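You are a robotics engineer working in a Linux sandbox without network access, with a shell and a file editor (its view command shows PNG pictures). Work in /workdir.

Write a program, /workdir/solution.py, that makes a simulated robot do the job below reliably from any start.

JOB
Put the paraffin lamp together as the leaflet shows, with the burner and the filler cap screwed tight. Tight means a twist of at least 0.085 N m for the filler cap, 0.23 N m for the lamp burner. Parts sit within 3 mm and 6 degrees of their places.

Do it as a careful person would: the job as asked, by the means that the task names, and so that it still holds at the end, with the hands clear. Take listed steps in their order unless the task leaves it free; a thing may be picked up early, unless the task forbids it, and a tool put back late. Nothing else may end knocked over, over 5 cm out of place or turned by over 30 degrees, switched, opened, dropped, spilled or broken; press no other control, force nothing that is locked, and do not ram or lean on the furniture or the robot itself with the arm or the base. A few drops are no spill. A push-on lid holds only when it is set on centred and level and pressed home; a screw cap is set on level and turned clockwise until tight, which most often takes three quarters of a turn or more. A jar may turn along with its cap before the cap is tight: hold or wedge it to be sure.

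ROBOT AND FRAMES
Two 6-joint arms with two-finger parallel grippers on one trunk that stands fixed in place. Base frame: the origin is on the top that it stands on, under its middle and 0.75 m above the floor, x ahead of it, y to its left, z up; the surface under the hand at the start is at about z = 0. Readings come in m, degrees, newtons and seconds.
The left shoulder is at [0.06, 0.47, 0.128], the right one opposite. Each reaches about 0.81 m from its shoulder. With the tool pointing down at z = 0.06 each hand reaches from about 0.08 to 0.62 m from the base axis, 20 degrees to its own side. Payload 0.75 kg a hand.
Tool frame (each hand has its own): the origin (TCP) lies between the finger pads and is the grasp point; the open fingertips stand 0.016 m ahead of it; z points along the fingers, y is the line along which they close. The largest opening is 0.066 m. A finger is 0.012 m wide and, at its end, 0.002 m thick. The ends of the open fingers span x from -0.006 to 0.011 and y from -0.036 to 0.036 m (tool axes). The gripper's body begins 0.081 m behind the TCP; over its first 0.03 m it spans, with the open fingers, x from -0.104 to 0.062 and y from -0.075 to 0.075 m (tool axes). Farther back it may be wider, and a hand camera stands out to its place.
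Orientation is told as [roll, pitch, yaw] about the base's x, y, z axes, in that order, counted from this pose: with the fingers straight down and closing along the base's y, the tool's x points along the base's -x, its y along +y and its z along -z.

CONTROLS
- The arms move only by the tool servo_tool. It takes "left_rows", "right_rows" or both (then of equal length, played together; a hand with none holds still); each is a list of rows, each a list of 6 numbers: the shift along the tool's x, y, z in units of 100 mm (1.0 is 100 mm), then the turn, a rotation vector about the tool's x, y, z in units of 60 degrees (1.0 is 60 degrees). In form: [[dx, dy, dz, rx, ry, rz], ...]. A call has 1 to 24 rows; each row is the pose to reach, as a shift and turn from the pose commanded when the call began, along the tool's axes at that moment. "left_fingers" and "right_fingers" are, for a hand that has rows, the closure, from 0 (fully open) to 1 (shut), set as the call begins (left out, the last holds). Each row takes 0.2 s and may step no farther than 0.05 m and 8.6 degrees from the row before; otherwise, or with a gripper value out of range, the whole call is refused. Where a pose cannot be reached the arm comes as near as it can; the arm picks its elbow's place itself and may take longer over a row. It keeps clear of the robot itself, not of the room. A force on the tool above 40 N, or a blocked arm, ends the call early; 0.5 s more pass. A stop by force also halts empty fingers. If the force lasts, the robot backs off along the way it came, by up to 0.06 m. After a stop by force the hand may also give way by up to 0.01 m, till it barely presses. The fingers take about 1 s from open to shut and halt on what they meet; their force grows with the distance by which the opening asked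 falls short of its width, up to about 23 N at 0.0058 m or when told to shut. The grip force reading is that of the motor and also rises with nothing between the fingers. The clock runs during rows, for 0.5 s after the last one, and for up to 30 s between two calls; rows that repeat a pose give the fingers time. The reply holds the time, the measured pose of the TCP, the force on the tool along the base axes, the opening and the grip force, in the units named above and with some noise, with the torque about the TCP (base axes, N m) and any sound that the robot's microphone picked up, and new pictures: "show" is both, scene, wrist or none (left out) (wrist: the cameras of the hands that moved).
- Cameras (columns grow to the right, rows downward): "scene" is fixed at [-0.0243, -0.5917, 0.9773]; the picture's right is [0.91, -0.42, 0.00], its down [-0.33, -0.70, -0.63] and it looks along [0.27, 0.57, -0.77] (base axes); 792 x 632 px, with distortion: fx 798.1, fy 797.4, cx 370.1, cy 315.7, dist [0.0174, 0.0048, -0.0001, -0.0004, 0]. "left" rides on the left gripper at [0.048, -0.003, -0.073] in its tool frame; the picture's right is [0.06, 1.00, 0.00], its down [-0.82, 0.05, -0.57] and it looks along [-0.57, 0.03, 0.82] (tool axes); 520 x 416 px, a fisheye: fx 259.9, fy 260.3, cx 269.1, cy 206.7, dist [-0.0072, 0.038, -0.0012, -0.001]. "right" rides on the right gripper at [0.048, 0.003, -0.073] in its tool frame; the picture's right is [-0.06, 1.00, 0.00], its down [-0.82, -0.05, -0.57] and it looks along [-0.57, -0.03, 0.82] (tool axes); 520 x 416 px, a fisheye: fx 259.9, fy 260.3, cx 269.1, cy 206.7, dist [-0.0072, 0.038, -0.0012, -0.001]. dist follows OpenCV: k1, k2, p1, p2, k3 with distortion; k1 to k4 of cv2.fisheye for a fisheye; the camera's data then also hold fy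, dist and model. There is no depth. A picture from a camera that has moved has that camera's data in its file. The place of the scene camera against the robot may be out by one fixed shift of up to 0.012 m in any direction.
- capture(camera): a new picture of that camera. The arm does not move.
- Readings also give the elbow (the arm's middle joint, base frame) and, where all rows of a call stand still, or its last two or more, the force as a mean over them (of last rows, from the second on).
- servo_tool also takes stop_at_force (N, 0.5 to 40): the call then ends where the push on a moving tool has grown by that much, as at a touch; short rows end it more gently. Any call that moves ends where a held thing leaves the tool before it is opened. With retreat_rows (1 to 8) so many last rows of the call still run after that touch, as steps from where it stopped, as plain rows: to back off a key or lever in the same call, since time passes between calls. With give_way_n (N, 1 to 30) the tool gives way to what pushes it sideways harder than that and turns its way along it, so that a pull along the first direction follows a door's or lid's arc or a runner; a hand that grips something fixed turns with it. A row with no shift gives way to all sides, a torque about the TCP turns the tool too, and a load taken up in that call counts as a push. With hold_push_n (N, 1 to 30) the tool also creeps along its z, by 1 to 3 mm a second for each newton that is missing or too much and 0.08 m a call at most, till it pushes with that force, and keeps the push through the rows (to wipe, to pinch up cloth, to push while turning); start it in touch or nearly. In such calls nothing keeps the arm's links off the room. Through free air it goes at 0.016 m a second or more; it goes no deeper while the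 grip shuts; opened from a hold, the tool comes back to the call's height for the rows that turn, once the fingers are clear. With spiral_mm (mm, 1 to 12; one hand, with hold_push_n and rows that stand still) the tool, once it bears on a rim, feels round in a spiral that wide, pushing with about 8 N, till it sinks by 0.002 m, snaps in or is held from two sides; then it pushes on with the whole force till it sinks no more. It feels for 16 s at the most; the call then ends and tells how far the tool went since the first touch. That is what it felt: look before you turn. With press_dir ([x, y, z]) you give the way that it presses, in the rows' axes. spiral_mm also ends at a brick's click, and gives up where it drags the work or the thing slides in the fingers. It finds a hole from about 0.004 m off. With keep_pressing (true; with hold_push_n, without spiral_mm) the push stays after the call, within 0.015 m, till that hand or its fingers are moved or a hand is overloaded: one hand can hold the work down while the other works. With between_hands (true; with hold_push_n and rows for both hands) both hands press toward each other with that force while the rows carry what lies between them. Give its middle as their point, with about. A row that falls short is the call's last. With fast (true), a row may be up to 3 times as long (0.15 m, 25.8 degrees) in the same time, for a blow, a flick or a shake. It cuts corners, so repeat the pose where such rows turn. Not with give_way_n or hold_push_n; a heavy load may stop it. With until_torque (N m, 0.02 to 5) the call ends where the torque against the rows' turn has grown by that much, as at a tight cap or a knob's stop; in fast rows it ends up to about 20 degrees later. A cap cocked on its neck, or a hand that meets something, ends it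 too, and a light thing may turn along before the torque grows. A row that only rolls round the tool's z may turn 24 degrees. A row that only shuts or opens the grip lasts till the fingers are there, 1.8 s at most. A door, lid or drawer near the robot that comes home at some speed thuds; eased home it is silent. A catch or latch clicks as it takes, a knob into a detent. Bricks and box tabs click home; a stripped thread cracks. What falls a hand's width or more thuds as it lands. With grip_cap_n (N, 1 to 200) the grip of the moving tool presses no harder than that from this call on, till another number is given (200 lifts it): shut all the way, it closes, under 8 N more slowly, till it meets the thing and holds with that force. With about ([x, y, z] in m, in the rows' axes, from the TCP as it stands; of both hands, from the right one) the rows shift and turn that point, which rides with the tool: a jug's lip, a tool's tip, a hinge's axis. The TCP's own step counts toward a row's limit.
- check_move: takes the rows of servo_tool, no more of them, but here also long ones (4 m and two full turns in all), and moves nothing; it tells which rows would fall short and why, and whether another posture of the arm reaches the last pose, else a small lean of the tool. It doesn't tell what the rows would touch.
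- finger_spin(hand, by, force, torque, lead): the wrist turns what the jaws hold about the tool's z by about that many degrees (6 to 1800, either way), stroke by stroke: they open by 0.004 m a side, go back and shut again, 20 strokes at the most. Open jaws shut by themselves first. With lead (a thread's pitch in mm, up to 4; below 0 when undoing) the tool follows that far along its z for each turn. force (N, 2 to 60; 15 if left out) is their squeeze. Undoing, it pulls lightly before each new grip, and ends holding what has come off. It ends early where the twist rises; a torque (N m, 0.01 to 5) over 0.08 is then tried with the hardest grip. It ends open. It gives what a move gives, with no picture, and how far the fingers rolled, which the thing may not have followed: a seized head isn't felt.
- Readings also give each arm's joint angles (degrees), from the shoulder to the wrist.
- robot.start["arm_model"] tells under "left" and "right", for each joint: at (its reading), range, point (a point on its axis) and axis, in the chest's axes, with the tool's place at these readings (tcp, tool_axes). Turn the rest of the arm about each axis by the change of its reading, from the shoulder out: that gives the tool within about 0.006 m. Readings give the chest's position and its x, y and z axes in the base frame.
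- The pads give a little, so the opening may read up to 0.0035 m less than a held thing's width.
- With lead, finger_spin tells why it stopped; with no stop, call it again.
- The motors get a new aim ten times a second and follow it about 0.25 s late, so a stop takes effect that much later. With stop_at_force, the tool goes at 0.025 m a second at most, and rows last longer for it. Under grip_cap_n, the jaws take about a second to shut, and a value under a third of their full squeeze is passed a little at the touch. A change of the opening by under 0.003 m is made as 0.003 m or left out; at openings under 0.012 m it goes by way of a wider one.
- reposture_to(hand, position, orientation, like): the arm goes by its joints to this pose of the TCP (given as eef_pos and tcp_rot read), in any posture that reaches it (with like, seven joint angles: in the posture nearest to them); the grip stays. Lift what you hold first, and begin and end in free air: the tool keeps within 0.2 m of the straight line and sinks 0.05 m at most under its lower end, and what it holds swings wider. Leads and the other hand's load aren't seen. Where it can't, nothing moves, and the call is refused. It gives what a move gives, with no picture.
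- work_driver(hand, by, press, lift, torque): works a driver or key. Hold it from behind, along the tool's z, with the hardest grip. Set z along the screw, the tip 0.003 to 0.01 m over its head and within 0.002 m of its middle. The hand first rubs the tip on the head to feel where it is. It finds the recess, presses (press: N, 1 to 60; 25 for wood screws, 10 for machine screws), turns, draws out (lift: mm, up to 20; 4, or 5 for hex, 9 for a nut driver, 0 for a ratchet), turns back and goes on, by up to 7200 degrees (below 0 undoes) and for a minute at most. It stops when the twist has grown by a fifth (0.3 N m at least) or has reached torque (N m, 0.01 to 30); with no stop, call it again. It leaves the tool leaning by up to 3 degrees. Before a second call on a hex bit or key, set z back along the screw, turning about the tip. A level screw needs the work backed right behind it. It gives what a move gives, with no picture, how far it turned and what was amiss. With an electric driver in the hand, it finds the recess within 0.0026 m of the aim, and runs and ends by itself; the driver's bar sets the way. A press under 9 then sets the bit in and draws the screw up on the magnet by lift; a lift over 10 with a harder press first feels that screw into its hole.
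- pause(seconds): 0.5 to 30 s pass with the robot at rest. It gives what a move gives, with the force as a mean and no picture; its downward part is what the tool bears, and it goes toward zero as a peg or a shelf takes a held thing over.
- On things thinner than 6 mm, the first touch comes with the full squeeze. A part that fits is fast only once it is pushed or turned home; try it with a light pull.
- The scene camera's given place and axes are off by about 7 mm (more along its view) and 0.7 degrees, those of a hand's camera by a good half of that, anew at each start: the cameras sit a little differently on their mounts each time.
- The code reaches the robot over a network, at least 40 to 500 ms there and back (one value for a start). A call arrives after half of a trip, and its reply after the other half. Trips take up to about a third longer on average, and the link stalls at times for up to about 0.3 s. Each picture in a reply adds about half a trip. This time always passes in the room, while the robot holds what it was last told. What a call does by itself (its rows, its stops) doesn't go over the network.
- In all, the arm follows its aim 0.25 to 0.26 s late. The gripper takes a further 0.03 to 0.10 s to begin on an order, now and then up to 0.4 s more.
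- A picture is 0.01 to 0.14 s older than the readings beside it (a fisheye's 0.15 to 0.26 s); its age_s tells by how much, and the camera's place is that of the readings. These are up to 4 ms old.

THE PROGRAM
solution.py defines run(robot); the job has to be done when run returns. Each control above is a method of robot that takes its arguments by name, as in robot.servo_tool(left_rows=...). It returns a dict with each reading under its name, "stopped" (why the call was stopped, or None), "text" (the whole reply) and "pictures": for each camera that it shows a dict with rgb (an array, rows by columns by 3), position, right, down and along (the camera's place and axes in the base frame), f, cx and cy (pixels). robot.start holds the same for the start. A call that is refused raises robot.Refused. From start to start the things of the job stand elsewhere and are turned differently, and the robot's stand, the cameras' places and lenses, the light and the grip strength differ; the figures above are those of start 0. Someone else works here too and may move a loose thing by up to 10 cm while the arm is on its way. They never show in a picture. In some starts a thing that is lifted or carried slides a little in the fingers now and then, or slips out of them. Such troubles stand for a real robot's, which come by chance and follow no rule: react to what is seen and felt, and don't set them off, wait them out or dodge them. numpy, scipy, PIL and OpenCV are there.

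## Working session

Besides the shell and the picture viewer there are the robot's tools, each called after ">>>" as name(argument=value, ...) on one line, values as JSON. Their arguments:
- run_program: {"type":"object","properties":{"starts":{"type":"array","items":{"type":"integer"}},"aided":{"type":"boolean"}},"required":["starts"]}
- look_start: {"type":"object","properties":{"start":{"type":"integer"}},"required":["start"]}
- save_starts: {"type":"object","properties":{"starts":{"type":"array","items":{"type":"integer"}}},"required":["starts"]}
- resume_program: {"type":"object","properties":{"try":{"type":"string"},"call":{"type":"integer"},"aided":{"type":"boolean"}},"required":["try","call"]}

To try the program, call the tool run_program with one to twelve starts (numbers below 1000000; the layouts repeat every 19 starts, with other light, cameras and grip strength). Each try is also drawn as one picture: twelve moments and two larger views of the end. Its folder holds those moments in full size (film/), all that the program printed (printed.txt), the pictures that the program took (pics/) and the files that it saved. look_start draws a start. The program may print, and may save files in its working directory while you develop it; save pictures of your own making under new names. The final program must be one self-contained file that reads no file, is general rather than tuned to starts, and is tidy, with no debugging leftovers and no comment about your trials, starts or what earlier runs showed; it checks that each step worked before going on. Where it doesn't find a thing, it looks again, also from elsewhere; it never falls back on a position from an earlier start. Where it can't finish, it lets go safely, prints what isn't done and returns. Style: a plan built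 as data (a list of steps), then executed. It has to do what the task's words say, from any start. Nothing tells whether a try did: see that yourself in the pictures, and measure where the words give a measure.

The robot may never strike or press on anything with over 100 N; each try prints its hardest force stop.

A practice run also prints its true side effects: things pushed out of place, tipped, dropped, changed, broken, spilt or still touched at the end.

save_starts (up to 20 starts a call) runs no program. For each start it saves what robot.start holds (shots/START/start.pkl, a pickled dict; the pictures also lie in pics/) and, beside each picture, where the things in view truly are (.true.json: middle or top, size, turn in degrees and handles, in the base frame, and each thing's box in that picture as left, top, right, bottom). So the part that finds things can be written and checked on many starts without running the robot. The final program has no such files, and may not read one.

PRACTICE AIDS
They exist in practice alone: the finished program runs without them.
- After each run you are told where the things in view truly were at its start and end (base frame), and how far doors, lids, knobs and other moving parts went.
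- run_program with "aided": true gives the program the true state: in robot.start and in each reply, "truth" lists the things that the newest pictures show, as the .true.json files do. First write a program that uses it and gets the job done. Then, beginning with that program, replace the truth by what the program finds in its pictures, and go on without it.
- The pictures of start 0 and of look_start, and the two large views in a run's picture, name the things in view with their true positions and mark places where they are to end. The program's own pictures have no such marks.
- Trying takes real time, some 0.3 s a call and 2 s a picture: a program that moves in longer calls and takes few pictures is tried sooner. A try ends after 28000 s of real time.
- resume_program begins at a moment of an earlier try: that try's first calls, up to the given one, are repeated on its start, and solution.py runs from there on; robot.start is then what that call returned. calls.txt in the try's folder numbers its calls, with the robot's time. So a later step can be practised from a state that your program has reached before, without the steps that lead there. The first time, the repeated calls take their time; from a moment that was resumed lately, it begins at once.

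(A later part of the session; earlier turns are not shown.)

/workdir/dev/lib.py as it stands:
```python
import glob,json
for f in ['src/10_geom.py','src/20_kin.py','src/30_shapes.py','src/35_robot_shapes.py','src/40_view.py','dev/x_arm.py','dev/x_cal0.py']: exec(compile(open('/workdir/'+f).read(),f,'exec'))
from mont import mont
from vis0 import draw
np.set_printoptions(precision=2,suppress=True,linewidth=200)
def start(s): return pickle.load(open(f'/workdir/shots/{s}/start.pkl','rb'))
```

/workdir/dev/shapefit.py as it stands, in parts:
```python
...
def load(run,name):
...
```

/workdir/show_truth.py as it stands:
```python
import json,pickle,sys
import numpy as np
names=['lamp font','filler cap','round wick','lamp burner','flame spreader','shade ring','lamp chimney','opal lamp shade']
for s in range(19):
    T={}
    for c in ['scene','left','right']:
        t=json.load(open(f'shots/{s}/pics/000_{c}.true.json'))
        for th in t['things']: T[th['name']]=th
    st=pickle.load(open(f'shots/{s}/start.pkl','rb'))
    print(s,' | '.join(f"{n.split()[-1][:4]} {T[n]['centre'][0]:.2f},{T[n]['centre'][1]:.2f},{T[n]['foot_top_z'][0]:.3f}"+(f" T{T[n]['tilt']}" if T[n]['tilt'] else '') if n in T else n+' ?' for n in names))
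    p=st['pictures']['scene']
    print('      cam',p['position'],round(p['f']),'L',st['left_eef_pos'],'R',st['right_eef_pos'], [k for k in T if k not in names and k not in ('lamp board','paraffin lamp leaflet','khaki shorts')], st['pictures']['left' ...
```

```bash
cd /workdir && cat dev/shapefit.py; cat dev/tags.py dev/mont.py dev/vis0.py; python3 show_truth.py | head -80
```

```text
from lib import *
import sys
def sh_cap(r,ri,d,ch): return [(0,d),(ri,d),(ri,0),(r,0),(r,14-ch),(r-ch,14),(0,14)]
def sh_wick(rc,zc,r,ri,ri0): return [(ri,53),(ri,zc),(ri0,0),(rc,0),(rc,zc),(r,zc+.3),(r,53),(ri,53),(ri,zc)]
def sh_spreader(rs,zs,r,tip): return [(0,0),(rs-tip,0),(rs,tip*1.5),(rs,zs),(r,zs),(r,35),(0,35)]
def sh_burner(ri,d,rb,rs,zs,rm,zf,rf,zt,rg,rgi,zg,rb2): return [(rb,zg),(rb2,d),(ri,d),(ri,0),(rs,0),(rs,zs),(rm,zs+.5),(rm,zf),(rf,zf),(rf,zt),(rg,zt),(rg,50),(rgi,50),(rgi,zg),(rb,zg),(rb2,d)]
def sh_hub(ri,ro,h): return [(ri,h),(ri,0),(ro,0),(ro,h),(ri,h),(ri,0)]
def sh_rim(ri,z0,ro,rw,zl): return [(ri,zl),(ri,z0),(ro,z0),(ro,28),(rw,28),(rw,zl),(ri,zl),(ri,z0)]
def sh_chim(r0,r1,r2,r3,r4,r5,r6,r7,r8): return [(r0-2,134),(r0-2,0),(r0,0),(r0,14),(r1,24),(r2,34),(r3,44),(r4,54),(r5,64),(r6,76),(r7,90),(r8,105),(r8,134),(r8-2,134),(r8-2,100)][2:-1]
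def sh_chim(r0,r1,r2,r3,r4,r5,r6,r7,r8,t):
    o=[(r0,0),(r0,14),(r1,24),(r2,34),(r3,44),(r4,54),(r5,64),(r6,76),(r7,90),(r8,105),(r8,134)];return [(r0-t,0)]+o+[(r8-t,134),(r8-t,133)]
def sh_shade(r0,r1,r2,r3,r4,r5,zn,rn,rni,t): return [(rni,80),(rni,zn-3),(r3-t,42),(r0-t,10),(r0-t,0),(r0,0),(r1,14),(r2,28),(r3,42),(r4,54),(r5,62),(rn,zn),(rn,80),(rni,80),(rni,zn-3)]
M={'filler cap':([(sh_cap,[12.2,8.6,11,.7])],()),'round wick':([(sh_wick,[14.8,22,14.3,11.5,12])],()),'flame spreader':([(sh_spreader,[5,21,11.6,1.2])],()),
 'lamp burner':([(sh_burner,[21,8,15.5,25,10,24,34,34,37,28.5,26,38,16])],()),'ring':([(sh_hub,[29.5,34,10]),(sh_rim,[61,17,70,67,20])],()),
 'lamp chimney':([(sh_chim,[24.5,25.5,27.5,28,27,24.5,21.5,19.8,19.5,2])],()),'opal lamp shade':([(sh_shade,[65,64,61,55,46,38,68,29.2,25.5,3.5])],())}
K={h:make_kin(start(0),h) for h in ('left','right')}
for h in K: K[h].errors=np.array(CAL0[h])
def load(run,name):
    V=[];inhand=None;last=None
    for r in pickle.load(open(glob.glob(f'runs/{run}*')[0]+'/log.pkl','rb')):
        if 'tag' not in r or not r['tag'].startswith(name): continue
        h=list(r['pictures'])[0];v=View(r['pictures'][h]);v.pose=K[h].camera(r['shot'][h][0])[0];v.tag=r['tag']
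        for a in K: v.screens+=hand_solids(K[a].tool(r['shot'][a][0]),r['shot'][a][1])[:4 if a==h else 8]
        t=[t for t in r['truth'] if name in t['name']][0];H=t['size'][2];v.held='shown' in v.tag or 'own' in v.tag
        if not v.held: v.part=Pose(t['centre'][:2]+[round(t['foot_top_z'][0],3)]);holder=h;inhand=K[h].tool(r['shot'][h][0]).inv()*v.part
        else:
            T=K[holder].tool(r['shot'][holder][0])*inhand;print(v.tag,'tilt truth',t['tilt'],'kin',angle(T.z,EZ)/DEG,(np.array(t['centre'])-T([0,0,H/2]))/MM)
            d=(t['tilt']*DEG-angle(T.z,EZ));T.R=exp(unit(np.cross(EZ,T.z))*d)@T.R;v.part=Pose(np.array(t['centre'])-T.z*H/2,T.R)
        v.part0=v.part;v.H=H;V.append(v)
    return V
def fit(name,V,show=None,sc=3,half=70):
    fs,marks=M[name];par=[np.array(p,float) for f,p in fs];par0=np.concatenate(par);n=len(par0);clear='chimney' in name
    def meas(v,reach):
        L=[Lathe(f(*p),clear=clear) for (f,_),p in zip(fs,par)];out=[]
        for i,l in enumerate(L):
            o=v.part.local(v.pose.p);X,T=l.edges(o,norm(o-[0,0,v.H/2])/260*2);W=l.where
            class B: pass
            bs=[]
            for j,m in enumerate(L):
                if j!=i: b=B();b.solid=m;b.pose=v.part;bs.append(b)
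            s=v.sees(v.part(X),bs)
            if s.any():
                E=Edges(v,v.part(X[s]),T[s]@v.part.R.T,reach);E.W=W[s];E.loc=X[s];E.i=i;out.append(E)
        return out
    G=np.stack(np.meshgrid(*[np.arange(-3,3.1,.5)*MM]*3),-1).reshape(-1,3)
    for v in V:
        s=sum(E.merit(G@E.slope.T,1.) for E in meas(v,14));v.part=v.part.shifted(G[np.argmax(s-norm(G)/MM*(s.max()*.01))])
    for it,sig in enumerate([3,3,2,2,2,2,1.5,1.5,1.5,1.5,1,1,1,1,1,.8,.8]):
        N=6*len(V)+n;H=np.zeros((N,N));b=np.zeros(N);res=[]
        for k,v in enumerate(V):
            piv=v.part([0,0,v.H/2])
            for E in meas(v,7):
                e,w=E.nearest(sig,.008 if clear else .02);J=np.zeros((len(e),6+n));J[:,:6]=E.jacobian(piv);f=fs[E.i][0];p=par[E.i];base=6+sum(len(x) for x in par[:E.i])
                g=E.slope@v.part.R;rad=(g*unit(E.loc*[1,1,0])).sum(1)
                for j in range(len(p)):
                    dP=(np.array(f(*(p+np.eye(len(p))[j])))-np.array(f(*p)))*MM;ii=np.arange(len(dP))
                    J[:,base+j]=rad*np.interp(E.W,ii,dP[:,0])+g[:,2]*np.interp(E.W,ii,dP[:,1])
                idx=np.r_[6*k:6*k+6,N-n:N];H[np.ix_(idx,idx)]+=J.T@(J*w[:,None]);b[idx]+=J.T@(w*e);res+=list(e[w>.3])
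            pr=np.diag(np.r_[[(.8*MM)**-2]*3,[(3*DEG)**-2]*3] if v.held else np.r_[[(.6*MM)**-2]*3,[(.2*DEG)**-2]*3]);s=slice(6*k,6*k+6)
            c=Pose([0,0,v.H/2]);H[s,s]+=pr;b[s]+=pr@(v.part*c).to(v.part0*c)
        H[-n:,-n:]+=np.eye(n)/(.01 if it<2 else .5)**2
        d=np.linalg.solve(H,b);x=np.concatenate(par)+d[-n:];par=np.split(x,np.cumsum([len(p) for p in par])[:-1])
        for k,v in enumerate(V): c=Pose([0,0,v.H/2]);v.part=(v.part*c).nudged(d[6*k:6*k+6])*c.inv()
    print(name,len(res),np.std(res),[(f.__code__.co_varnames[:len(p)],p) for (f,_),p in zip(fs,par)])
    P=[]
    for v in V:
        im=cv2.resize(np.uint8(255*(v.rgb[...,::-1]/255)**.7),None,fx=sc,fy=sc,interpolation=cv2.INTER_CUBIC)
        for E in meas(v,2): draw(im,E.uv,(0,0,255),sc,.6)
        x,y=np.clip(v.project(v.part([0,0,v.H/2]))-half,0,v.size-2*half).astype(int)*sc;P.append(im[y:y+2*half*sc,x:x+2*half*sc][::-1,::-1])
    return P
if __name__=='__main__':
    P=[]
    for nm,half,sc,sel in (('filler cap',45,4,[2,3,4,5]),('round wick',60,3,[2,3,4,5]),('flame spreader',45,4,[2,3,4]),('lamp burner',90,2,[0,3,4]),('ring',90,2,[0,1])):
        p=fit(nm,load('005',nm),sc=sc,half=half);P+=[p[i] for i in sel]
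    mont(P,'tmp/a.png',4)
    P=[]
    for nm,half,sc,sel in (('lamp chimney',110,2,[0,3,4,5]),('opal lamp shade',110,2,[0,2,3,4])):
        p=fit(nm,load('005',nm),sc=sc,half=half);P+=[p[i] for i in sel]
    mont(P,'tmp/b.png',4)
import pickle,sys,cv2,numpy as np,glob,re
from mont import mont
run=glob.glob(f'/workdir/runs/{sys.argv[1]}*')[0];pat=sys.argv[2]
a=sys.argv[3:];cols=int(a[0]) if a else 4;sc=float(a[1]) if len(a)>1 else .8;crop=eval(a[2]) if len(a)>2 else None
l=[r for r in pickle.load(open(run+'/log.pkl','rb')) if 'tag' in r];P=[]
for i,r in enumerate(l):
    if re.search(pat,r['tag']):
        im=list(r['pictures'].values())[0]['rgb'][::-1,::-1,::-1]
        if crop: im=im[crop[1]:crop[3],crop[0]:crop[2]]
        im=cv2.resize(np.uint8(255*(im/255)**.75),None,fx=sc,fy=sc,interpolation=cv2.INTER_CUBIC);cv2.putText(im,f"{i} {r['tag']}",(3,14),0,.5,(0,255,255));P.append(im)
mont(P,'/workdir/tmp/a.png',cols)
import cv2,sys,numpy as np
def mont(files,out,cols=3,scale=1.0,rot=False,gamma=1.0):
    ims=[]
    for f in files:
        i=cv2.imread(f) if isinstance(f,str) else f
        if rot: i=i[::-1,::-1].copy()
        if gamma!=1: i=(255*(i/255.)**gamma).astype(np.uint8)
        i=cv2.resize(i,None,fx=scale,fy=scale,interpolation=cv2.INTER_CUBIC if scale>1 else cv2.INTER_AREA)
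        if isinstance(f,str): cv2.putText(i,f.split('/')[-1],(3,14),0,0.5,(0,255,255),1)
        ims.append(i)
    H=max(i.shape[0] for i in ims);W=max(i.shape[1] for i in ims)
    ims=[np.pad(i,((0,H-i.shape[0]),(0,W-i.shape[1]),(0,0))) for i in ims]
    while len(ims)%cols: ims.append(np.zeros_like(ims[0]))
    cv2.imwrite(out,np.vstack([np.hstack(ims[k:k+cols]) for k in range(0,len(ims),cols)]))
if __name__=='__main__':
    import argparse
    a=argparse.ArgumentParser();a.add_argument('out');a.add_argument('files',nargs='+');a.add_argument('-c',type=int,default=3);a.add_argument('-s',type=float,default=1);a.add_argument('-r',action='store_true');a.add_argument('-g',type=float,default=1)
    a=a.parse_args();mont(a.files,a.out,a.c,a.s,a.r,a.g)
from kin import *
class Cam:
    def __init__(s,pic):
        s.rgb=pic['rgb'];s.p=np.array(pic['position'],float);u,_,v=np.linalg.svd(camR(pic));s.R=u@v
        s.f=np.array([pic['f'],pic['fy']]);s.c=np.array([pic['cx'],pic['cy']]);s.k=np.array(pic['dist']);s.fish=pic['model']=='fisheye'
    def proj(s,X,p=None,R=None):
        Y=(X-(s.p if p is None else p))@(s.R if R is None else R)
        k=s.k
        if s.fish:
            r=np.hypot(Y[...,0],Y[...,1])+1e-12;t=np.arctan2(r,Y[...,2]);t=np.minimum(t,1.6);t2=t*t
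            g=t*(1+t2*(k[0]+t2*(k[1]+t2*(k[2]+t2*k[3]))))/r
            return Y[...,:2]*g[...,None]*s.f+s.c
        z=np.maximum(Y[...,2],1e-3);x=Y[...,0]/z;y=Y[...,1]/z;r2=np.minimum(x*x+y*y,4);g=1+r2*(k[0]+r2*(k[1]+r2*k[4]))
        return np.stack([x*g+2*k[2]*x*y+k[3]*(r2+2*x*x),y*g+k[2]*(r2+2*y*y)+2*k[3]*x*y],-1)*s.f+s.c
    def ray(s,uv):
        d=(np.asarray(uv,float)-s.c)/s.f;k=s.k;r=np.linalg.norm(d,axis=-1)+1e-12
        t=r.copy()
        if s.fish:
            for _ in range(12):
                t2=t*t;t=t-(t*(1+t2*(k[0]+t2*(k[1]+t2*(k[2]+t2*k[3]))))-r)/(1+t2*(3*k[0]+t2*(5*k[1]+t2*(7*k[2]+9*t2*k[3]))))
        else:
            for _ in range(8): t=r/(1+t*t*(k[0]+t*t*k[1]))
            t=np.arctan(t)
        return np.concatenate([d*(np.sin(t)/r)[...,None],np.cos(t)[...,None]],-1)@s.R.T
def draw(im,uv,col=(255,0,0),sc=1,r=1):
    for a in np.reshape(uv,(-1,2)):
        if np.isfinite(a).all() and abs(a).max()<3000: cv2.circle(im,(int(((a[0]+.5)*sc-.5)*16),int(((a[1]+.5)*sc-.5)*16)),int(r*16),col,-1,cv2.LINE_AA,4)
def circle(c,r,n=60,R=np.eye(3)):
    a=np.linspace(0,2*np.pi,n,endpoint=False);return np.array(c)+r*np.c_[np.cos(a),np.sin(a),0*a]@R.T
def boardpts(cx,cy,n=150):
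    C=np.array([[-.15,-.37],[.15,-.37],[.15,.37],[-.15,.37],[-.15,-.37]])+[cx,cy]
    return np.vstack([np.c_[np.linspace(a,b,int(np.linalg.norm(b-a)*n)),np.full(int(np.linalg.norm(b-a)*n),.012)] for a,b in zip(C,C[1:])])
0 font 0.29,0.09,0.012 | cap 0.22,0.42,0.012 | wick 0.22,0.33,0.012 | burn 0.25,-0.05,0.012 | spre 0.38,-0.26,0.012 | ring 0.43,-0.09,0.012 | chim 0.14,0.31,0.000 | shad 0.38,0.36,0.012
      cam [-0.0243 -0.5917  0.9773] 798 L [0.3001, 0.2926, 0.3236] R [0.3003, -0.4698, 0.3263] [] (416, 520, 3) 259.9
1 font 0.29,0.04,0.012 | cap 0.25,0.24,0.012 | wick 0.15,-0.04,0.000 | burn 0.31,-0.27,0.012 | spre 0.48,-0.05,0.000 | ring 0.47,-0.18,0.012 | chim 0.43,0.15,0.012 | shad 0.35,0.40,0.012
      cam [-0.2087  0.8605  1.1709] 888 L [0.2774, 0.0855, 0.2842] R [0.269, -0.1077, 0.2843] [] (416, 520, 3) 259.9
2 font 0.29,0.04,0.012 | cap 0.15,0.28,0.000 | wick 0.42,-0.01,0.012 | burn 0.15,0.18,-0.007 T18 | spre 0.40,-0.12,0.012 | ring 0.37,-0.26,0.012 | chim 0.06,0.11,-0.017 T96 | shad 0.38,0.31,0.012
      cam [-0.2999  1.0151  1.5229] 888 L [0.2856, 0.2099, 0.2856] R [0.2836, -0.0626, 0.2834] [] (416, 520, 3) 259.9
3 font 0.29,0.04,0.012 | cap 0.40,0.14,0.012 | wick 0.14,0.32,-0.004 T90 | burn 0.49,-0.08,-0.004 T19 | spre 0.37,-0.12,0.012 | ring 0.40,-0.26,0.012 | chim 0.21,0.18,0.012 | shad 0.36,0.32,0.012
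      cam [-0.4461 -1.2902  1.2098] 888 L [0.2947, 0.1973, 0.2852] R [0.3008, -0.4699, 0.3261] [] (416, 520, 3) 259.9
4 font 0.29,0.04,0.012 | cap 0.13,0.23,0.000 T180 | wick 0.45,-0.01,0.012 | burn 0.26,-0.11,0.012 | spre 0.15,-0.05,0.000 | ring 0.43,-0.20,0.012 | chim 0.21,0.37,0.012 | shad 0.35,0.33,0.012
      cam [-0.6859  0.757   1.3568] 888 L [0.3192, 0.1551, 0.2847] R [0.3264, -0.1382, 0.2843] [] (416, 520, 3) 259.9
5 font 0.29,0.04,0.012 | cap 0.21,0.30,0.012 | wick 0.22,0.36,0.012 | burn 0.15,-0.27,-0.009 T22 | spre 0.43,-0.14,0.012 | ring 0.39,-0.29,0.012 | chim 0.60,0.01,-0.008 T96 | shad 0.38,0.31,0.012
      cam [0.0105 0.6166 0.8795] 663 L [0.3242, 0.1439, 0.2844] R [0.2786, -0.0811, 0.2836] [] (416, 520, 3) 259.9
6 font 0.29,0.04,0.012 | cap 0.14,0.04,0.000 | wick 0.20,0.22,0.012 | burn 0.43,-0.09,0.012 | spre 0.26,-0.09,0.012 | ring 0.42,-0.25,0.012 | chim 0.42,0.17,0.012 | shad 0.30,0.39,0.012
      cam [-0.1198  0.7121  0.8034] 844 L [0.293, 0.2002, 0.2851] R [0.2872, -0.0437, 0.2834] [] (416, 520, 3) 259.9
7 font 0.29,0.04,0.012 | cap 0.18,0.02,0.012 | wick 0.35,0.18,0.012 | burn 0.20,-0.26,0.012 | spre 0.07,0.09,-0.002 T90 | ring 0.45,-0.14,0.012 | chim 0.43,0.17,0.012 | shad 0.38,0.40,0.012
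      cam [-0.2643 -0.4065  0.7798] 742 L [0.3043, 0.182, 0.2844] R [0.273, -0.0985, 0.2836] [] (416, 520, 3) 259.9
8 font 0.29,0.04,0.012 | cap 0.26,0.19,0.012 | wick 0.19,0.24,0.012 | burn 0.49,-0.09,-0.007 T20 | spre 0.22,-0.27,0.012 | ring 0.47,-0.27,0.012 | chim 0.43,0.11,0.012 | shad 0.35,0.32,0.012
      cam [-0.2556 -0.9833  0.8892] 888 L [0.2967, 0.1945, 0.2856] R [0.2791, -0.0797, 0.2835] [] (416, 520, 3) 259.9
9 font 0.29,0.04,0.012 | cap 0.40,0.08,0.012 | wick 0.14,0.19,0.000 | burn 0.24,-0.30,0.012 | spre 0.42,-0.31,0.012 | ring 0.45,-0.17,0.012 | chim 0.23,0.29,0.012 | shad 0.39,0.25,0.012
      cam [-0.3662  0.85    1.0503] 888 L [0.2677, 0.1118, 0.2846] R [0.3196, -0.1531, 0.2847] [] (416, 520, 3) 259.9
10 font 0.29,0.09,0.012 | cap 0.18,0.18,0.012 | wick 0.14,0.24,0.000 | burn 0.15,0.06,-0.005 T19 | spre 0.42,0.10,0.012 | ring 0.42,-0.20,0.012 | chim 0.59,0.00,-0.008 T96 | shad 0.35,0.35,0.012
      cam [-0.1739  0.5149  0.9619] 740 L [0.3421, 0.3818, 0.2858] R [0.3005, -0.4698, 0.3259] [] (416, 520, 3) 259.9
11 font 0.29,0.04,0.012 | cap 0.19,0.14,0.012 | wick 0.23,0.39,0.012 | burn 0.18,-0.13,0.012 | spre 0.29,-0.27,0.012 | ring 0.41,-0.27,0.012 | chim 0.39,0.23,0.012 | shad 0.26,0.27,0.012
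      cam [-0.0913 -0.6241  0.8295] 798 L [0.2989, 0.1902, 0.2851] R [0.2861, -0.0499, 0.2834] [] (416, 520, 3) 259.9
12 font 0.29,0.04,0.012 | cap 0.41,0.10,0.012 | wick 0.13,-0.07,-0.007 T90 | burn 0.15,-0.24,-0.006 T19 | spre 0.32,-0.09,0.012 | ring 0.44,-0.17,0.012 | chim 0.14,0.26,0.000 | shad 0.34,0.29,0.012
      cam [0.0169 0.2968 1.0972] 652 L [0.281, 0.0734, 0.2835] R [0.2903, -0.2017, 0.2855] [] (416, 520, 3) 259.9
13 font 0.29,0.04,0.012 | cap 0.19,0.37,0.012 | wick 0.12,-0.04,-0.006 T90 | burn 0.17,0.18,0.012 | spre 0.18,-0.18,0.012 | ring 0.47,-0.10,0.012 | chim 0.43,0.04,0.012 | shad 0.33,0.38,0.012
      cam [-0.2402 -0.6263  0.861 ] 820 L [0.3306, 0.3532, 0.2859] R [0.3004, -0.4699, 0.3259] [] (416, 520, 3) 259.9
14 font 0.29,0.09,0.012 | cap 0.18,0.06,0.012 | wick 0.19,0.38,0.012 | burn 0.23,-0.07,0.012 | spre 0.42,-0.26,0.012 | ring 0.41,-0.10,0.012 | chim 0.24,0.27,0.012 | shad 0.38,0.36,0.012
      cam [-0.654 -1.058  1.305] 888 L [0.3131, 0.2787, 0.2857] R [0.3006, -0.4699, 0.3259] [] (416, 520, 3) 259.9
15 font 0.29,0.09,0.012 | cap 0.25,0.39,0.012 | wick 0.33,-0.06,0.012 | burn 0.15,0.22,-0.007 T22 | spre 0.19,-0.03,0.012 | ring 0.46,-0.09,0.012 | chim 0.39,0.23,0.012 | shad 0.38,0.45,0.012
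      cam [-0.1179 -0.4333  1.0142] 888 L [0.3767, 0.4226, 0.2859] R [0.3007, -0.4697, 0.3267] [] (416, 520, 3) 259.9
16 font 0.29,0.04,0.012 | cap 0.42,0.28,0.012 | wick 0.12,0.16,-0.002 T90 | burn 0.27,-0.26,0.012 | spre 0.41,-0.09,0.012 | ring 0.43,-0.23,0.012 | chim 0.36,0.20,0.012 | shad 0.35,0.40,0.012
      cam [-0.4273  1.0522  1.4701] 888 L [0.3188, 0.1558, 0.2851] R [0.2708, -0.1046, 0.2842] [] (416, 520, 3) 259.9
17 font 0.29,0.09,0.012 | cap 0.14,0.12,0.000 T180 | wick 0.27,0.36,0.012 | burn 0.32,-0.11,0.012 | spre 0.46,0.04,0.012 | ring 0.48,-0.17,-0.018 T17 | chim 0.06,0.12,-0.017 T96 | shad 0.38,0.36,0.012
      cam [-0.6106  1.0232  1.3501] 888 L [0.3323, 0.2548, 0.285] R [0.3005, -0.4699, 0.3267] [] (416, 520, 3) 259.9
18 font 0.29,0.04,0.012 | cap 0.15,0.23,0.000 | wick 0.41,0.08,0.012 | burn 0.14,0.07,0.000 | spre 0.15,-0.08,0.000 | ring 0.45,-0.23,0.012 | chim 0.26,0.21,0.012 | shad 0.38,0.31,0.012
      cam [-0.2122 -0.5567  0.8191] 769 L [0.29, 0.2042, 0.2855] R [0.2853, -0.0522, 0.2837] [] (416, 520, 3) 259.9
```

View /workdir/start0/pics/000_scene.png

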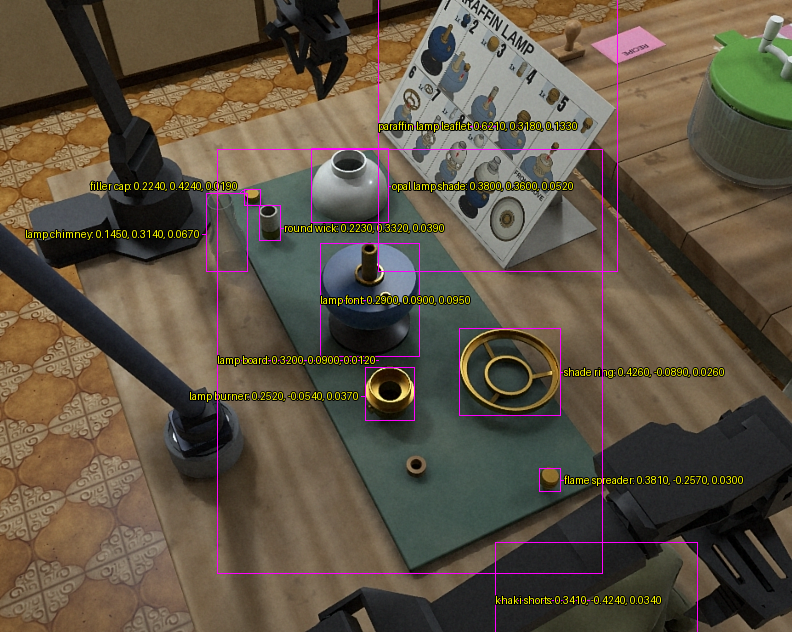

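View /workdir/tmp/b.png

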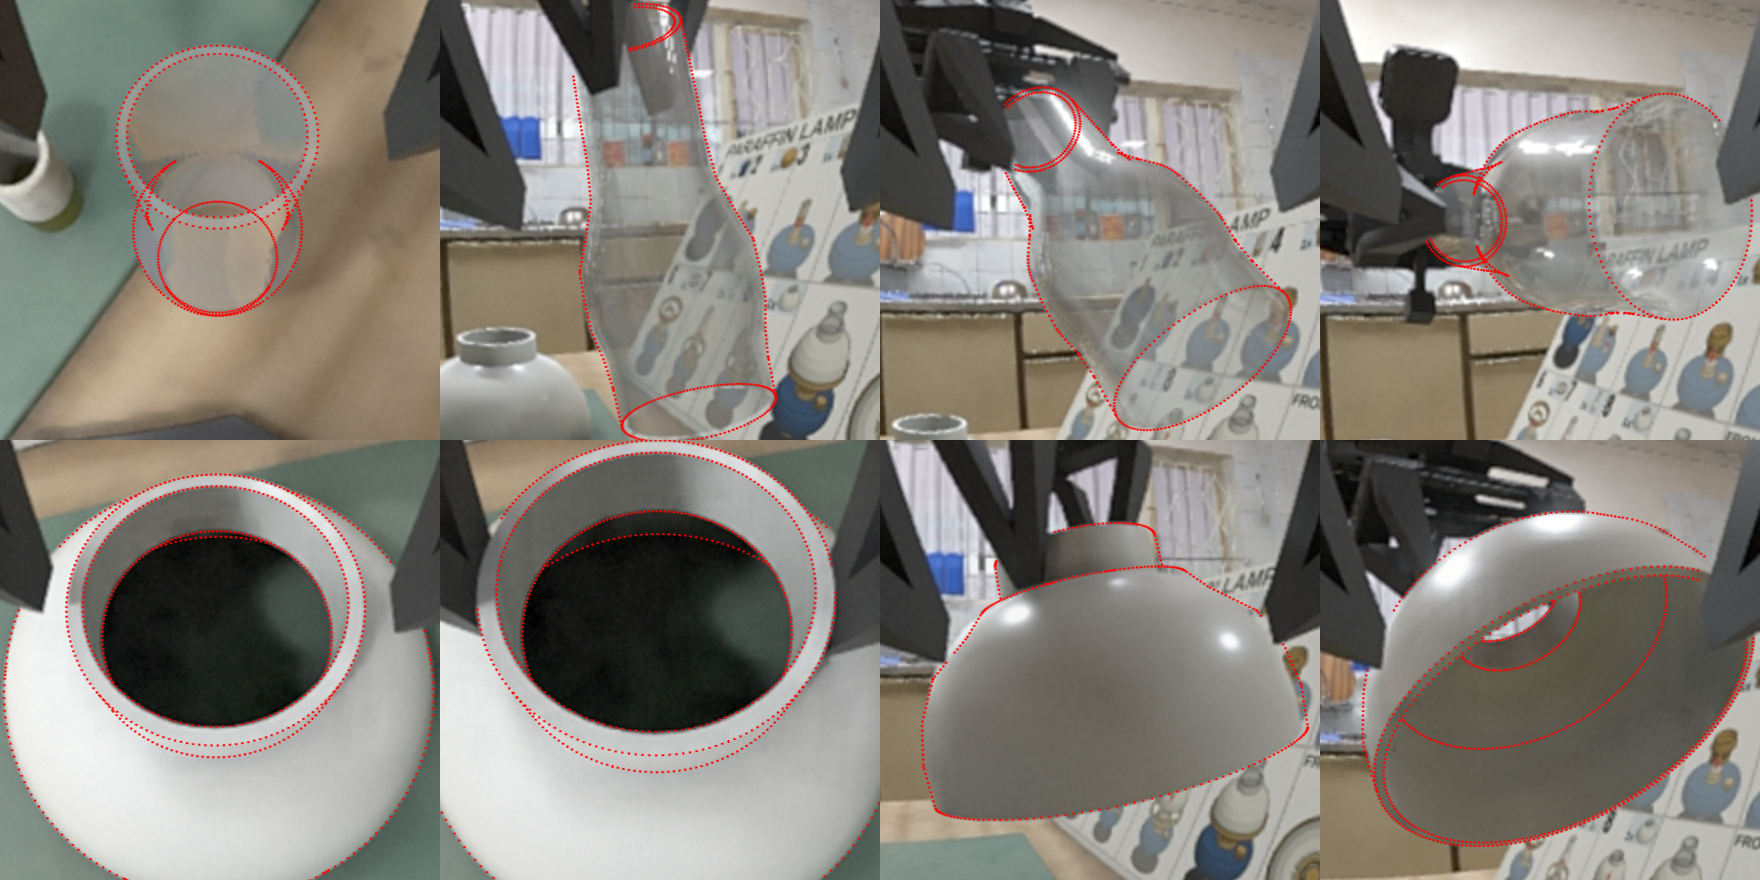

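```bash
cd /workdir && python3 -c "
import json
for t in json.load(open('shots/0/pics/000_scene.true.json')) if True else []: print(t)
" 2>&1 | head -30; ls shots/0/pics; cat runs/005_start0/printed.txt | head -60; tail -5 runs/005_start0/calls.txt
```

```text
time_s
things
000_left.json
000_left.png
000_left.true.json
000_right.json
000_right.png
000_right.true.json
000_scene.json
000_scene.png
000_scene.true.json
clock: 0.8
left_eef_pos: [0.3003, 0.2927, 0.3234]
left_tcp_rot: [0.5, 0.4, 0.1]
left_ft_force: [-0.4, -0.2, 3.5]
left_moment: [-0.02, -0.02, 0.01]
left_opening: 0.0661
left_gripper_force: 0.1
left_joint angles: [36.5, -8.5, 0.0, 81.1, -0.1, 108.0, 36.5]
left_elbow: [0.0723, 0.461, 0.434]
right_eef_pos: [0.3003, -0.4694, 0.3263]
right_tcp_rot: [0.0, 0.4, 0.2]
right_ft_force: [0.8, 0.7, 1.0]
right_moment: [-0.06, -0.01, -0.03]
right_opening: 0.0661
right_gripper_force: 0.0
right_joint angles: [0.0, -19.3, 0.0, 90.8, 0.0, 108.9, -0.2]
right_elbow: [0.0169, -0.47, 0.4311]
chest position: [-0.0001, -0.0001, 0.1279]
chest axes: [[1.0, 0.0, 0.0], [0.0, 1.0, 0.0], [0.0, 0.0, 1.0]] 0.8
clock: 1.7
left_eef_pos: [0.3003, 0.2927, 0.3232]
left_tcp_rot: [0.5, 0.4, 0.1]
left_ft_force: [-0.7, -0.5, 2.2]
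left_moment: [0.01, -0.01, -0.01]
left_opening: 0.0661
left_gripper_force: 0.1
left_joint angles: [36.5, -8.5, 0.0, 81.2, -0.1, 108.0, 36.5]
left_elbow: [0.0723, 0.461, 0.434]
right_eef_pos: [0.3003, -0.4695, 0.3262]
right_tcp_rot: [0.0, 0.4, 0.2]
right_ft_force: [0.2, -0.6, 2.1]
right_moment: [-0.04, -0.01, 0.02]
right_opening: 0.0661
right_gripper_force: 0.0
right_joint angles: [0.0, -19.3, 0.0, 90.8, 0.0, 108.9, -0.2]
right_elbow: [0.0169, -0.47, 0.4311]
chest position: [-0.0001, -0.0001, 0.1279]
chest axes: [[1.0, 0.0, 0.0], [0.0, 1.0, 0.0], [0.0, 0.0, 1.0]] 1.7
infeasible left [0.43 0.13 0.24]
0 0.0661 0.1
0.2 0.0531 0.0
0.4 0.04 0.0
0.6 0.0261 0.0
0.8 0.013 0.1
1 0.0 17.6
settle [1.1 0.8 0.6 0.9]
settle [0.9 0.9 0.8 0.6]
filler cap open 0.0244 F 10.7
  open 0.0244
  open 0.0244
  open 0.0244
settle [1.3 0.5 0.5]
settle [0.7 1.  1.2 0.9]
round wick open 0.0287 F 6.2
  open 0.0287
  open 0.0287
  open 0.0287
settle [1.2 0.6 0.9 0.4]
settle [1.  0.7 0.2 0.2]
lamp chimney open 0.0389 F 10.6
231 372.1 s capture
232 374.7 s servo_tool
233 374.8 s capture
234 377.9 s servo_tool
235 378.1 s capture
```

```bash
cd /workdir && cat dev/t6.py dev/edge.py dev/t11.py
```

```text
from edge import *
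from mont import mont
np.set_printoptions(precision=2,suppress=True,linewidth=200)
l=[r for r in pickle.load(open('runs/004_start0/log.pkl','rb')) if r['pictures']]
M={h:cv2.imread(f'tmp/mask_{h}.png',0)>0 for h in ['left','right']}
prof=np.array([(0,0),(60,0),(60,4),(40,16),(16,28),(16,42),(35,46),(52,54),(64,66),(70,78),(71,88),(70,98),(66,109),(20,109.1),(20,115),(16,115.1),(16,109),(10.5,109.1),(10.5,165),(6.5,165.1),(6.5,120),(0,120.1)])/1e3
neck=np.array([(9,109),(9,121),(5,121.1),(5,105),(0,105.1)])/1e3
neck=np.vstack([[0,.1089],neck])
FP=np.array([.29,.09,.012]);NP=FP+[0,-.05,0]
V=[]
for r in l:
    h=r['cmd'][0];c=Cam(r['pictures'][h]);c.h=h;c.p0=c.p.copy();c.R0=c.R.copy();c.F=feats(c.rgb);c.q=jread(r,h);c.r=r;V.append(c)
def free(c,uv):
    u=np.round(uv).astype(int);ok=(u[:,0]>3)&(u[:,0]<516)&(u[:,1]>3)&(u[:,1]<412);u=np.clip(u,0,[519,415])
    return ok&~M[c.h][u[:,1],u[:,0]]
def measure(c,K,sig):
    font=Lathe(prof);out=[]
    X,T=board_contour(c,(.32,.09));uv,n,g=img_normals(c,X,T);d=unit(X-c.p)
    v=free(c,uv)&~np.isfinite(font.hit(c.p-FP,d));X,uv,n,g=X[v],uv[v],n[v],g[v]
    if len(X):
        off,D=profiles(c.F,uv,n,K);sg=np.sign(((c.proj(X+unit([.32,.09,.012]-X)*.003)-uv)*n).sum(1))
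        out.append(('b',X,uv,n,g,off,np.maximum(D[...,1]*sg[:,None],0)*1.5,None))
    for nm,m,P in (('f',font,FP),('n',Lathe(neck),NP)):
        X,T,I=m.contour(c.p-P,np.linalg.norm(c.p-P-[0,0,.1])/260*2.5);X=X+P;uv,n,g=img_normals(c,X,T);v=free(c,uv)
        if nm=='n': v&=font.hit(c.p-FP,unit(X-c.p))>np.linalg.norm(X-c.p,axis=1)-.002
        X,uv,n,g,I=X[v],uv[v],n[v],g[v],I[v]
        if len(X):
            off,D=profiles(c.F,uv,n,K);out.append((nm,X,uv,n,g,off,np.linalg.norm(D*[.6,1,1],axis=2),I))
    return out
def Jcam(c,X,g): return np.c_[-g,-np.cross(X-c.p,g)]
# coarse
G=np.radians(np.stack(np.meshgrid(*[np.arange(-5,5.1,.7)]*3),-1).reshape(-1,3))
for c in V:
    o=measure(c,30,0);sc=0
    tcp=pread(c.r,c.h)[0]
    for nm,X,uv,n,g,off,E,I in o:
        E=ndi.gaussian_filter1d(ndi.maximum_filter1d(np.minimum(E,.12),5,axis=1),3,axis=1);d=G@(-np.cross(X-tcp,g)).T
        sc=sc+E[np.arange(len(X)),np.clip(np.round((d-off[0])*2).astype(int),0,len(off)-1)].sum(1)*(1 if nm=='b' else .3)
    w=G[np.argmax(sc)];c.R=rotv(w)@c.R;c.p=tcp+rotv(w)@(c.p-tcp)
nf,nn=len(prof),len(neck);NS=2*nf+2*nn+2
for it,sig in enumerate([5,4,3,3,2,2,2,1.5,1.5,1.5,1.2,1.2,1,1,1]):
    N=6*len(V)+NS;H=np.zeros((N,N));b=np.zeros(N);res=[]
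    for k,c in enumerate(V):
        for nm,X,uv,n,g,off,E,I in measure(c,10,0):
            e,st=peaks(off,E,sig*1.5,.025);w=np.minimum(st/.08,1)/(1+(e/sig)**2)**2;J=np.zeros((len(X),6+NS));J[:,:6]=Jcam(c,X,g)
            if nm!='b':
                P=FP if nm=='f' else NP;rad=unit((X-P)*[1,1,0]);i0=np.floor(I).astype(int);u=I-i0;base=6+(0 if nm=='f' else 2*nf);ar=np.arange(len(X))
                for ii,ww in ((i0,1-u),(i0+1,u)):
                    J[ar,base+2*ii]+=ww*(g*rad).sum(1);J[ar,base+2*ii+1]+=ww*g[:,2]
                if nm=='n': J[:,-2:]=g[:,:2]
            idx=np.r_[6*k:6*k+6,6*len(V):N];H[np.ix_(idx,idx)]+=J.T@(J*w[:,None]);b[idx]+=J.T@(w*e);res+=list(e[w>.3])
        pr=np.r_[[1/.002**2]*3,[1/.01**2]*3];H[6*k:6*k+6,6*k:6*k+6]+=np.diag(pr)
    H[-NS:,-NS:]+=np.eye(NS)/(.00001 if it<2 else .0003)**2
    d=np.linalg.solve(H,b)
    for k,c in enumerate(V): c.p=c.p+d[6*k:6*k+3];c.R=rotv(d[6*k+3:6*k+6])@c.R
    s=d[-NS:];prof=prof+s[:2*nf].reshape(-1,2);neck=neck+s[2*nf:-2].reshape(-1,2);NP[:2]+=s[-2:]
    print(it,len(res),np.std(res))
print(prof.T*1e3,neck.T*1e3,(NP-FP)*1e3)
P=[]
for k in [0,8,12,22,44,45]:
    c=V[k];im=cv2.resize(c.rgb[...,::-1],None,fx=3,fy=3,interpolation=cv2.INTER_CUBIC)
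    for o in measure(c,3,0): draw(im,o[2],(0,0,255),3,1)
    x,y=np.clip(c.proj(FP+[0,0,.1])*3-300,0,[960,648]).astype(int);P.append(im[y:y+600,x:x+600])
mont(P,'tmp/a.png',3,gamma=.7)
pickle.dump([(c.h,c.q,c.p0,c.R0,c.p,c.R,c.r[c.h+'_eef_pos']) for c in V],open('tmp/poses4.pkl','wb'))
from vis0 import *
from scipy import ndimage as ndi
def unit(v): return v/(np.linalg.norm(v,axis=-1,keepdims=True)+1e-12)
def rotv(v): return Rot.from_rotvec(v).as_matrix()
def feats(rgb,s=.7):
    L=np.log(cv2.GaussianBlur(rgb.astype(np.float32),(0,0),s)+14)
    return np.dstack([L.mean(2),L[...,1]-L[...,0],L[...,2]-L[...,1]])
def sample(F,uv):
    sh=uv.shape[:-1];m=uv.reshape(-1,uv.shape[-2],2).astype(np.float32)
    return cv2.remap(F,m,None,cv2.INTER_LINEAR,borderMode=cv2.BORDER_REPLICATE).reshape(sh+F.shape[2:])
class Lathe:
    """profile: closed-ish polyline (r,z) running with the material on its left (anticlockwise in r,z)"""
    def __init__(s,prof,crease=35,marks=()):
        s.P=P=np.array(prof,float);s.D=np.diff(P,axis=0);s.N=unit(s.D[:,::-1]*[1,-1])
        ang=np.degrees(np.arccos(np.clip((s.N[1:]*s.N[:-1]).sum(1),-1,1)))
        s.sharp=np.r_[False,ang>crease,False]
        for m in marks: s.sharp[m]=True
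    def hit(s,o,d):
        """nearest t>0 where o+t d meets the surface (inf if none). o (3,), d (N,3)"""
        r0,z0=s.P[:-1].T;dr,dz=s.D.T;flat=np.abs(dz)<1e-5;dzs=np.where(flat,1e-5,dz)
        k=dr/dzs;e=r0+k*(o[2]-z0);f=k*d[:,2:]
        a=(d[:,:1]**2+d[:,1:2]**2)-f*f;b=o[0]*d[:,:1]+o[1]*d[:,1:2]-e*f;c=o[0]**2+o[1]**2-e*e
        disc=b*b-a*c;sq=np.sqrt(np.maximum(disc,0));a=np.where(np.abs(a)<1e-18,1e-18,a)
        best=np.full(len(d),np.inf)
        for t in ((-b-sq)/a,(-b+sq)/a):
            u=(o[2]+t*d[:,2:]-z0)/dzs
            best=np.minimum(best,np.where((disc>=0)&(u>=0)&(u<=1)&(t>0),t,np.inf).min(1))
        return best
    def contour(s,o,step):
        """visible edge points seen from o (part frame). returns X,T,idx(float vertex index),outer normal hint"""
        rho=max(np.hypot(o[0],o[1]),1e-9);az=np.arctan2(o[1],o[0]);I=[];A=[];K=[]
        for i in range(1,len(s.P)-1):
            r,z=s.P[i]
            if r<1e-4: continue
            n=int(np.clip(2*np.pi*r/step,16,240));a=(np.arange(n)+.5)*2*np.pi/n
            f=[s.N[j,0]*(rho*np.cos(a)-r)+s.N[j,1]*(o[2]-z)>0 for j in (i-1,i)]
            a=a[(f[0]!=f[1])|(s.sharp[i]&f[0])];A.append(a);I.append(np.full(len(a),float(i)));K.append(np.zeros(len(a),bool))
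        for j,(nr,nz) in enumerate(s.N):
            if abs(nr)<.02: continue
            c=(s.P[j,0]-nz*(o[2]-s.P[j,1])/nr)/rho
            if abs(c)>=1 or nr<0: continue
            n=int(max(1,np.hypot(*s.D[j])*np.hypot(rho,0)/np.hypot(rho,o[2]-s.P[j,1])/step));u=j+(np.arange(n)+.5)/n
            for sg in (1,-1): A.append(np.full(n,sg*np.arccos(c)));I.append(u);K.append(np.ones(n,bool))
        I=np.concatenate(I);A=np.concatenate(A)+az;K=np.concatenate(K);ii=np.arange(len(s.P))
        r=np.interp(I,ii,s.P[:,0]);z=np.interp(I,ii,s.P[:,1]);c,sn=np.cos(A),np.sin(A)
        X=np.c_[r*c,r*sn,z];D=unit(s.D[np.minimum(I.astype(int),len(s.D)-1)])
        T=np.where(K[:,None],np.c_[D[:,0]*c,D[:,0]*sn,D[:,1]],np.c_[-sn,c,0*c])
        d=X-o;L=np.linalg.norm(d,axis=1);v=s.hit(o,d/L[:,None])>L-.0012
        return X[v],T[v],I[v]
def img_normals(cam,X,T):
    uv=cam.proj(X);t=unit(cam.proj(X+T*1e-5)-uv);n=np.c_[t[:,1],-t[:,0]]
    g=np.stack([((cam.proj(X+e*1e-5)-uv)*n).sum(1)/1e-5 for e in np.eye(3)],1)
    return uv,n,g
def profiles(F,uv,n,K,ds=.5):
    off=np.arange(-K-1,K+1.01,ds);S=sample(F,uv[:,None]+n[:,None]*off[None,:,None]);m=int(round(1/ds))
    return off[m:-m],(S[:,2*m:]-S[:,:-2*m])/2
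def peaks(off,E,sig,floor):
    """best local max of E near 0; returns offset, strength"""
    a,b,c=E[:,:-2],E[:,1:-1],E[:,2:];pk=(b>=a)&(b>c)&(b>floor)
    w=np.where(pk,np.sqrt(np.maximum(b,0))*np.exp(-.5*(off[1:-1]/sig)**2),0);j=w.argmax(1);i=np.arange(len(E))
    a,b,c=a[i,j],b[i,j],c[i,j]
    return off[1:-1][j]+(off[1]-off[0])*.5*(a-c)/np.minimum(a-2*b+c,-1e-9),np.where(w[i,j]>0,b,0)
def board_contour(cam,c,yaw=0,step=.006):
    R=rz(yaw);o=R.T@(cam.p-[c[0],c[1],0]);C=np.array([[-.15,-.37],[.15,-.37],[.15,.37],[-.15,.37],[-.15,-.37]]);X=[];T=[]
    for a,b in zip(C,C[1:]):
        t=unit(b-a);n=int(np.linalg.norm(b-a)/step);P=np.linspace(a,b,n+2)[1:-1];out=(o[:2]-a)@[t[1],-t[0]]>0
        X.append(np.c_[P,np.full(n,0 if out else .012)]);T.append(np.tile([t[0],t[1],0],(n,1)))
    return np.vstack(X)@R.T+[c[0],c[1],0],np.vstack(T)@R.T
from lib import *
# finger edge lines: params mm
fp=np.array([-1.5,8,15.5, -20,4., 2., 22.,15., 0.])  # xfar_tip,xnear_tip,ztip, xfar@-50, t far@-50, t tip, xnear@-35, t@-35, t0
def fedges(fp,o):
    X=[];T=[]
    for s in (-1,1):
        f=lambda x,t,z:np.array([x,s*(o*500+t),z])*MM
        for a,b,n in ((f(fp[0],0,fp[2]),f(fp[3],fp[4],-50),40),(f(fp[0],0,fp[2]),f(fp[1],0,fp[2]),8),(f(fp[1],fp[5],fp[2]),f(fp[6],fp[7],-25),24)):
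            X.append(np.linspace(a,b,n+2)[1:-1]);T.append(np.tile(unit(b-a),(n,1)))
    return np.vstack(X),np.vstack(T)
l=[r for r in pickle.load(open('runs/005_start0/log.pkl','rb')) if 'tag' in r]
groups=[]
for s in range(19):
    st=start(s)
    for h in ('left','right'):
        k=make_kin(st,h);g=dict(m0=k.mount,m=k.mount,v=[(View(st['pictures'][h]),st[h+'_opening'])],s=s,h=h);groups.append(g)
        if s==0:
            g['v']+=[(View(r['pictures'][h]),r['shot'][h][1]) for r in l if h in r['pictures'] and r['tag'].startswith(('own0','empty','ring')) ]
def meas(g,v,o,reach):
    v.pose=g['m'];X,T=fedges(fp,o);E=Edges(v,X,T,reach);E.strength=np.abs(E.change[...,0]);return E
G=np.stack(np.meshgrid(*[np.arange(-8,8.1,.7)*MM]*3),-1).reshape(-1,3)
for g in groups:
    E=meas(g,*g['v'][0],34);sc=E.merit(G@-E.slope.T,1.5,.25);g['m']=g['m'].shifted(G[sc.argmax()])
for it,sig in enumerate([3,3,2,2,2,1.5,1.5,1,1,1,1,.7,.7]):
    n=len(fp);N=6*len(groups)+n;H=np.zeros((N,N));b=np.zeros(N);res=[]
    for i,g in enumerate(groups):
        for v,o in g['v']:
            E=meas(g,v,o,8);e,w=E.nearest(sig,.04);J=np.zeros((len(e),6+n));J[:,:6]=-E.jacobian(g['m'].p)
            for j in range(n): J[:,6+j]=((fedges(fp+np.eye(n)[j],o)[0]-E.X)*E.slope).sum(1)
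            idx=np.r_[6*i:6*i+6,N-n:N];H[np.ix_(idx,idx)]+=J.T@(J*w[:,None])*2;b[idx]+=J.T@(w*e)*2;res+=list(e[w>.3])
        pr=np.diag(np.r_[[(3*MM)**-2]*3,[(.3*DEG)**-2]*3]);H[6*i:6*i+6,6*i:6*i+6]+=pr;b[6*i:6*i+6]+=pr@g['m'].to(g['m0'])
    H[-n:,-n:]+=np.eye(n)/1
    d=np.linalg.solve(H,b);fp=fp+d[-n:]
    for i,g in enumerate(groups): g['m']=g['m'].nudged(d[6*i:6*i+6])
print(len(res),np.std(res),fp)
A=np.array([np.r_[g['m'].p/MM,g['m0'].p/MM,g['m0'].to(g['m'])[3:]/DEG] for g in groups])
print(A[:6]);print(A[::2].mean(0),A[::2].std(0),A[1::2].mean(0),A[1::2].std(0),sep='\n')
for h in ('left','right'):
    k=make_kin(start(0),h);k.errors=np.array(CAL0[h]);print(k.camera_mount().p/MM)
P=[]
for g,j in ((groups[0],1),(groups[0],4),(groups[0],5)):
    v,o=g['v'][j];E=meas(g,v,o,3);im=cv2.resize(np.uint8(255*(v.rgb[...,::-1]/255)**.6),None,fx=2,fy=2,interpolation=cv2.INTER_CUBIC);draw(im,E.uv,(0,0,255),2);P.append(im[260:700,240:840])
mont(P,'tmp/a.png',3)
g=groups[0]
for v,o in g['v']:
    E=meas(g,v,o,14);e,w=E.nearest(5,.04);print(o,e[:40:3],e[72:112:3])
```

```bash
cd /workdir && python3 -c "
import json
for t in json.load(open('shots/0/pics/000_scene.true.json'))['things']: print(t)
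"; cd dev && python3 tags.py 005 'burner|ring' 4 0.85
```

```text
{'name': 'round wick', 'centre': [0.223, 0.332, 0.039], 'size': [0.03, 0.03, 0.053], 'yaw': 4.0, 'tilt': 0, 'foot_top_z': [0.012, 0.065], 'box': [259, 205, 280, 240]}
{'name': 'flame spreader', 'centre': [0.381, -0.257, 0.03], 'size': [0.024, 0.024, 0.035], 'yaw': 115.0, 'tilt': 0, 'foot_top_z': [0.012, 0.047], 'box': [539, 468, 560, 491]}
{'name': 'shade ring', 'centre': [0.426, -0.089, 0.026], 'size': [0.141, 0.141, 0.028], 'yaw': 64.0, 'tilt': 0, 'foot_top_z': [0.012, 0.04], 'box': [459, 328, 560, 415]}
{'name': 'lamp chimney', 'centre': [0.145, 0.314, 0.067], 'size': [0.058, 0.055, 0.134], 'yaw': -162.0, 'tilt': 0, 'foot_top_z': [0.0, 0.134], 'box': [206, 193, 247, 271]}
{'name': 'opal lamp shade', 'centre': [0.38, 0.36, 0.052], 'size': [0.132, 0.129, 0.08], 'yaw': -90.0, 'tilt': 0, 'foot_top_z': [0.012, 0.092], 'box': [311, 148, 388, 222]}
{'name': 'filler cap', 'centre': [0.224, 0.424, 0.019], 'size': [0.025, 0.025, 0.014], 'yaw': 106.0, 'tilt': 0, 'foot_top_z': [0.012, 0.026], 'box': [244, 189, 260, 205]}
{'name': 'lamp burner', 'centre': [0.252, -0.054, 0.037], 'size': [0.068, 0.07, 0.05], 'yaw': -79.0, 'tilt': 0, 'foot_top_z': [0.012, 0.062], 'box': [365, 367, 414, 420]}
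{'name': 'khaki shorts', 'centre': [0.341, -0.424, 0.034], 'corners': [[0.192, -0.386, 0.002], [0.217, -0.505, 0.003], [0.446, -0.479, 0.001], [0.415, -0.331, 0.034]], 'top_z': 0.115, 'own_corners': [[0.351, -0.378, 0.001], [0.222, -0.387, 0.001], [0.223, -0.491, 0.006], [0.371, -0.517, 0.002]], 'lies_open': 0.18, 'neck': [0.265, -0.444, 0.001], 'box': [495, 542, 697, 654]}
{'name': 'lamp font', 'centre': [0.29, 0.09, 0.095], 'size': [0.142, 0.142, 0.165], 'yaw': -90.0, 'tilt': 0, 'foot_top_z': [0.012, 0.177], 'box': [320, 243, 419, 356]}
{'name': 'lamp board', 'centre': [0.32, 0.09, 0.012], 'size': [0.74, 0.3, 0.024], 'yaw': -90.0, 'tilt': 0, 'foot_top_z': [0.0, 0.024], 'box': [217, 149, 602, 573]}
{'name': 'paraffin lamp leaflet', 'centre': [0.621, 0.318, 0.133], 'size': [0.42, 0.193, 0.265], 'yaw': -87.0, 'tilt': 0, 'foot_top_z': [0.0, 0.265], 'box': [378, -22, 617, 271]}
```

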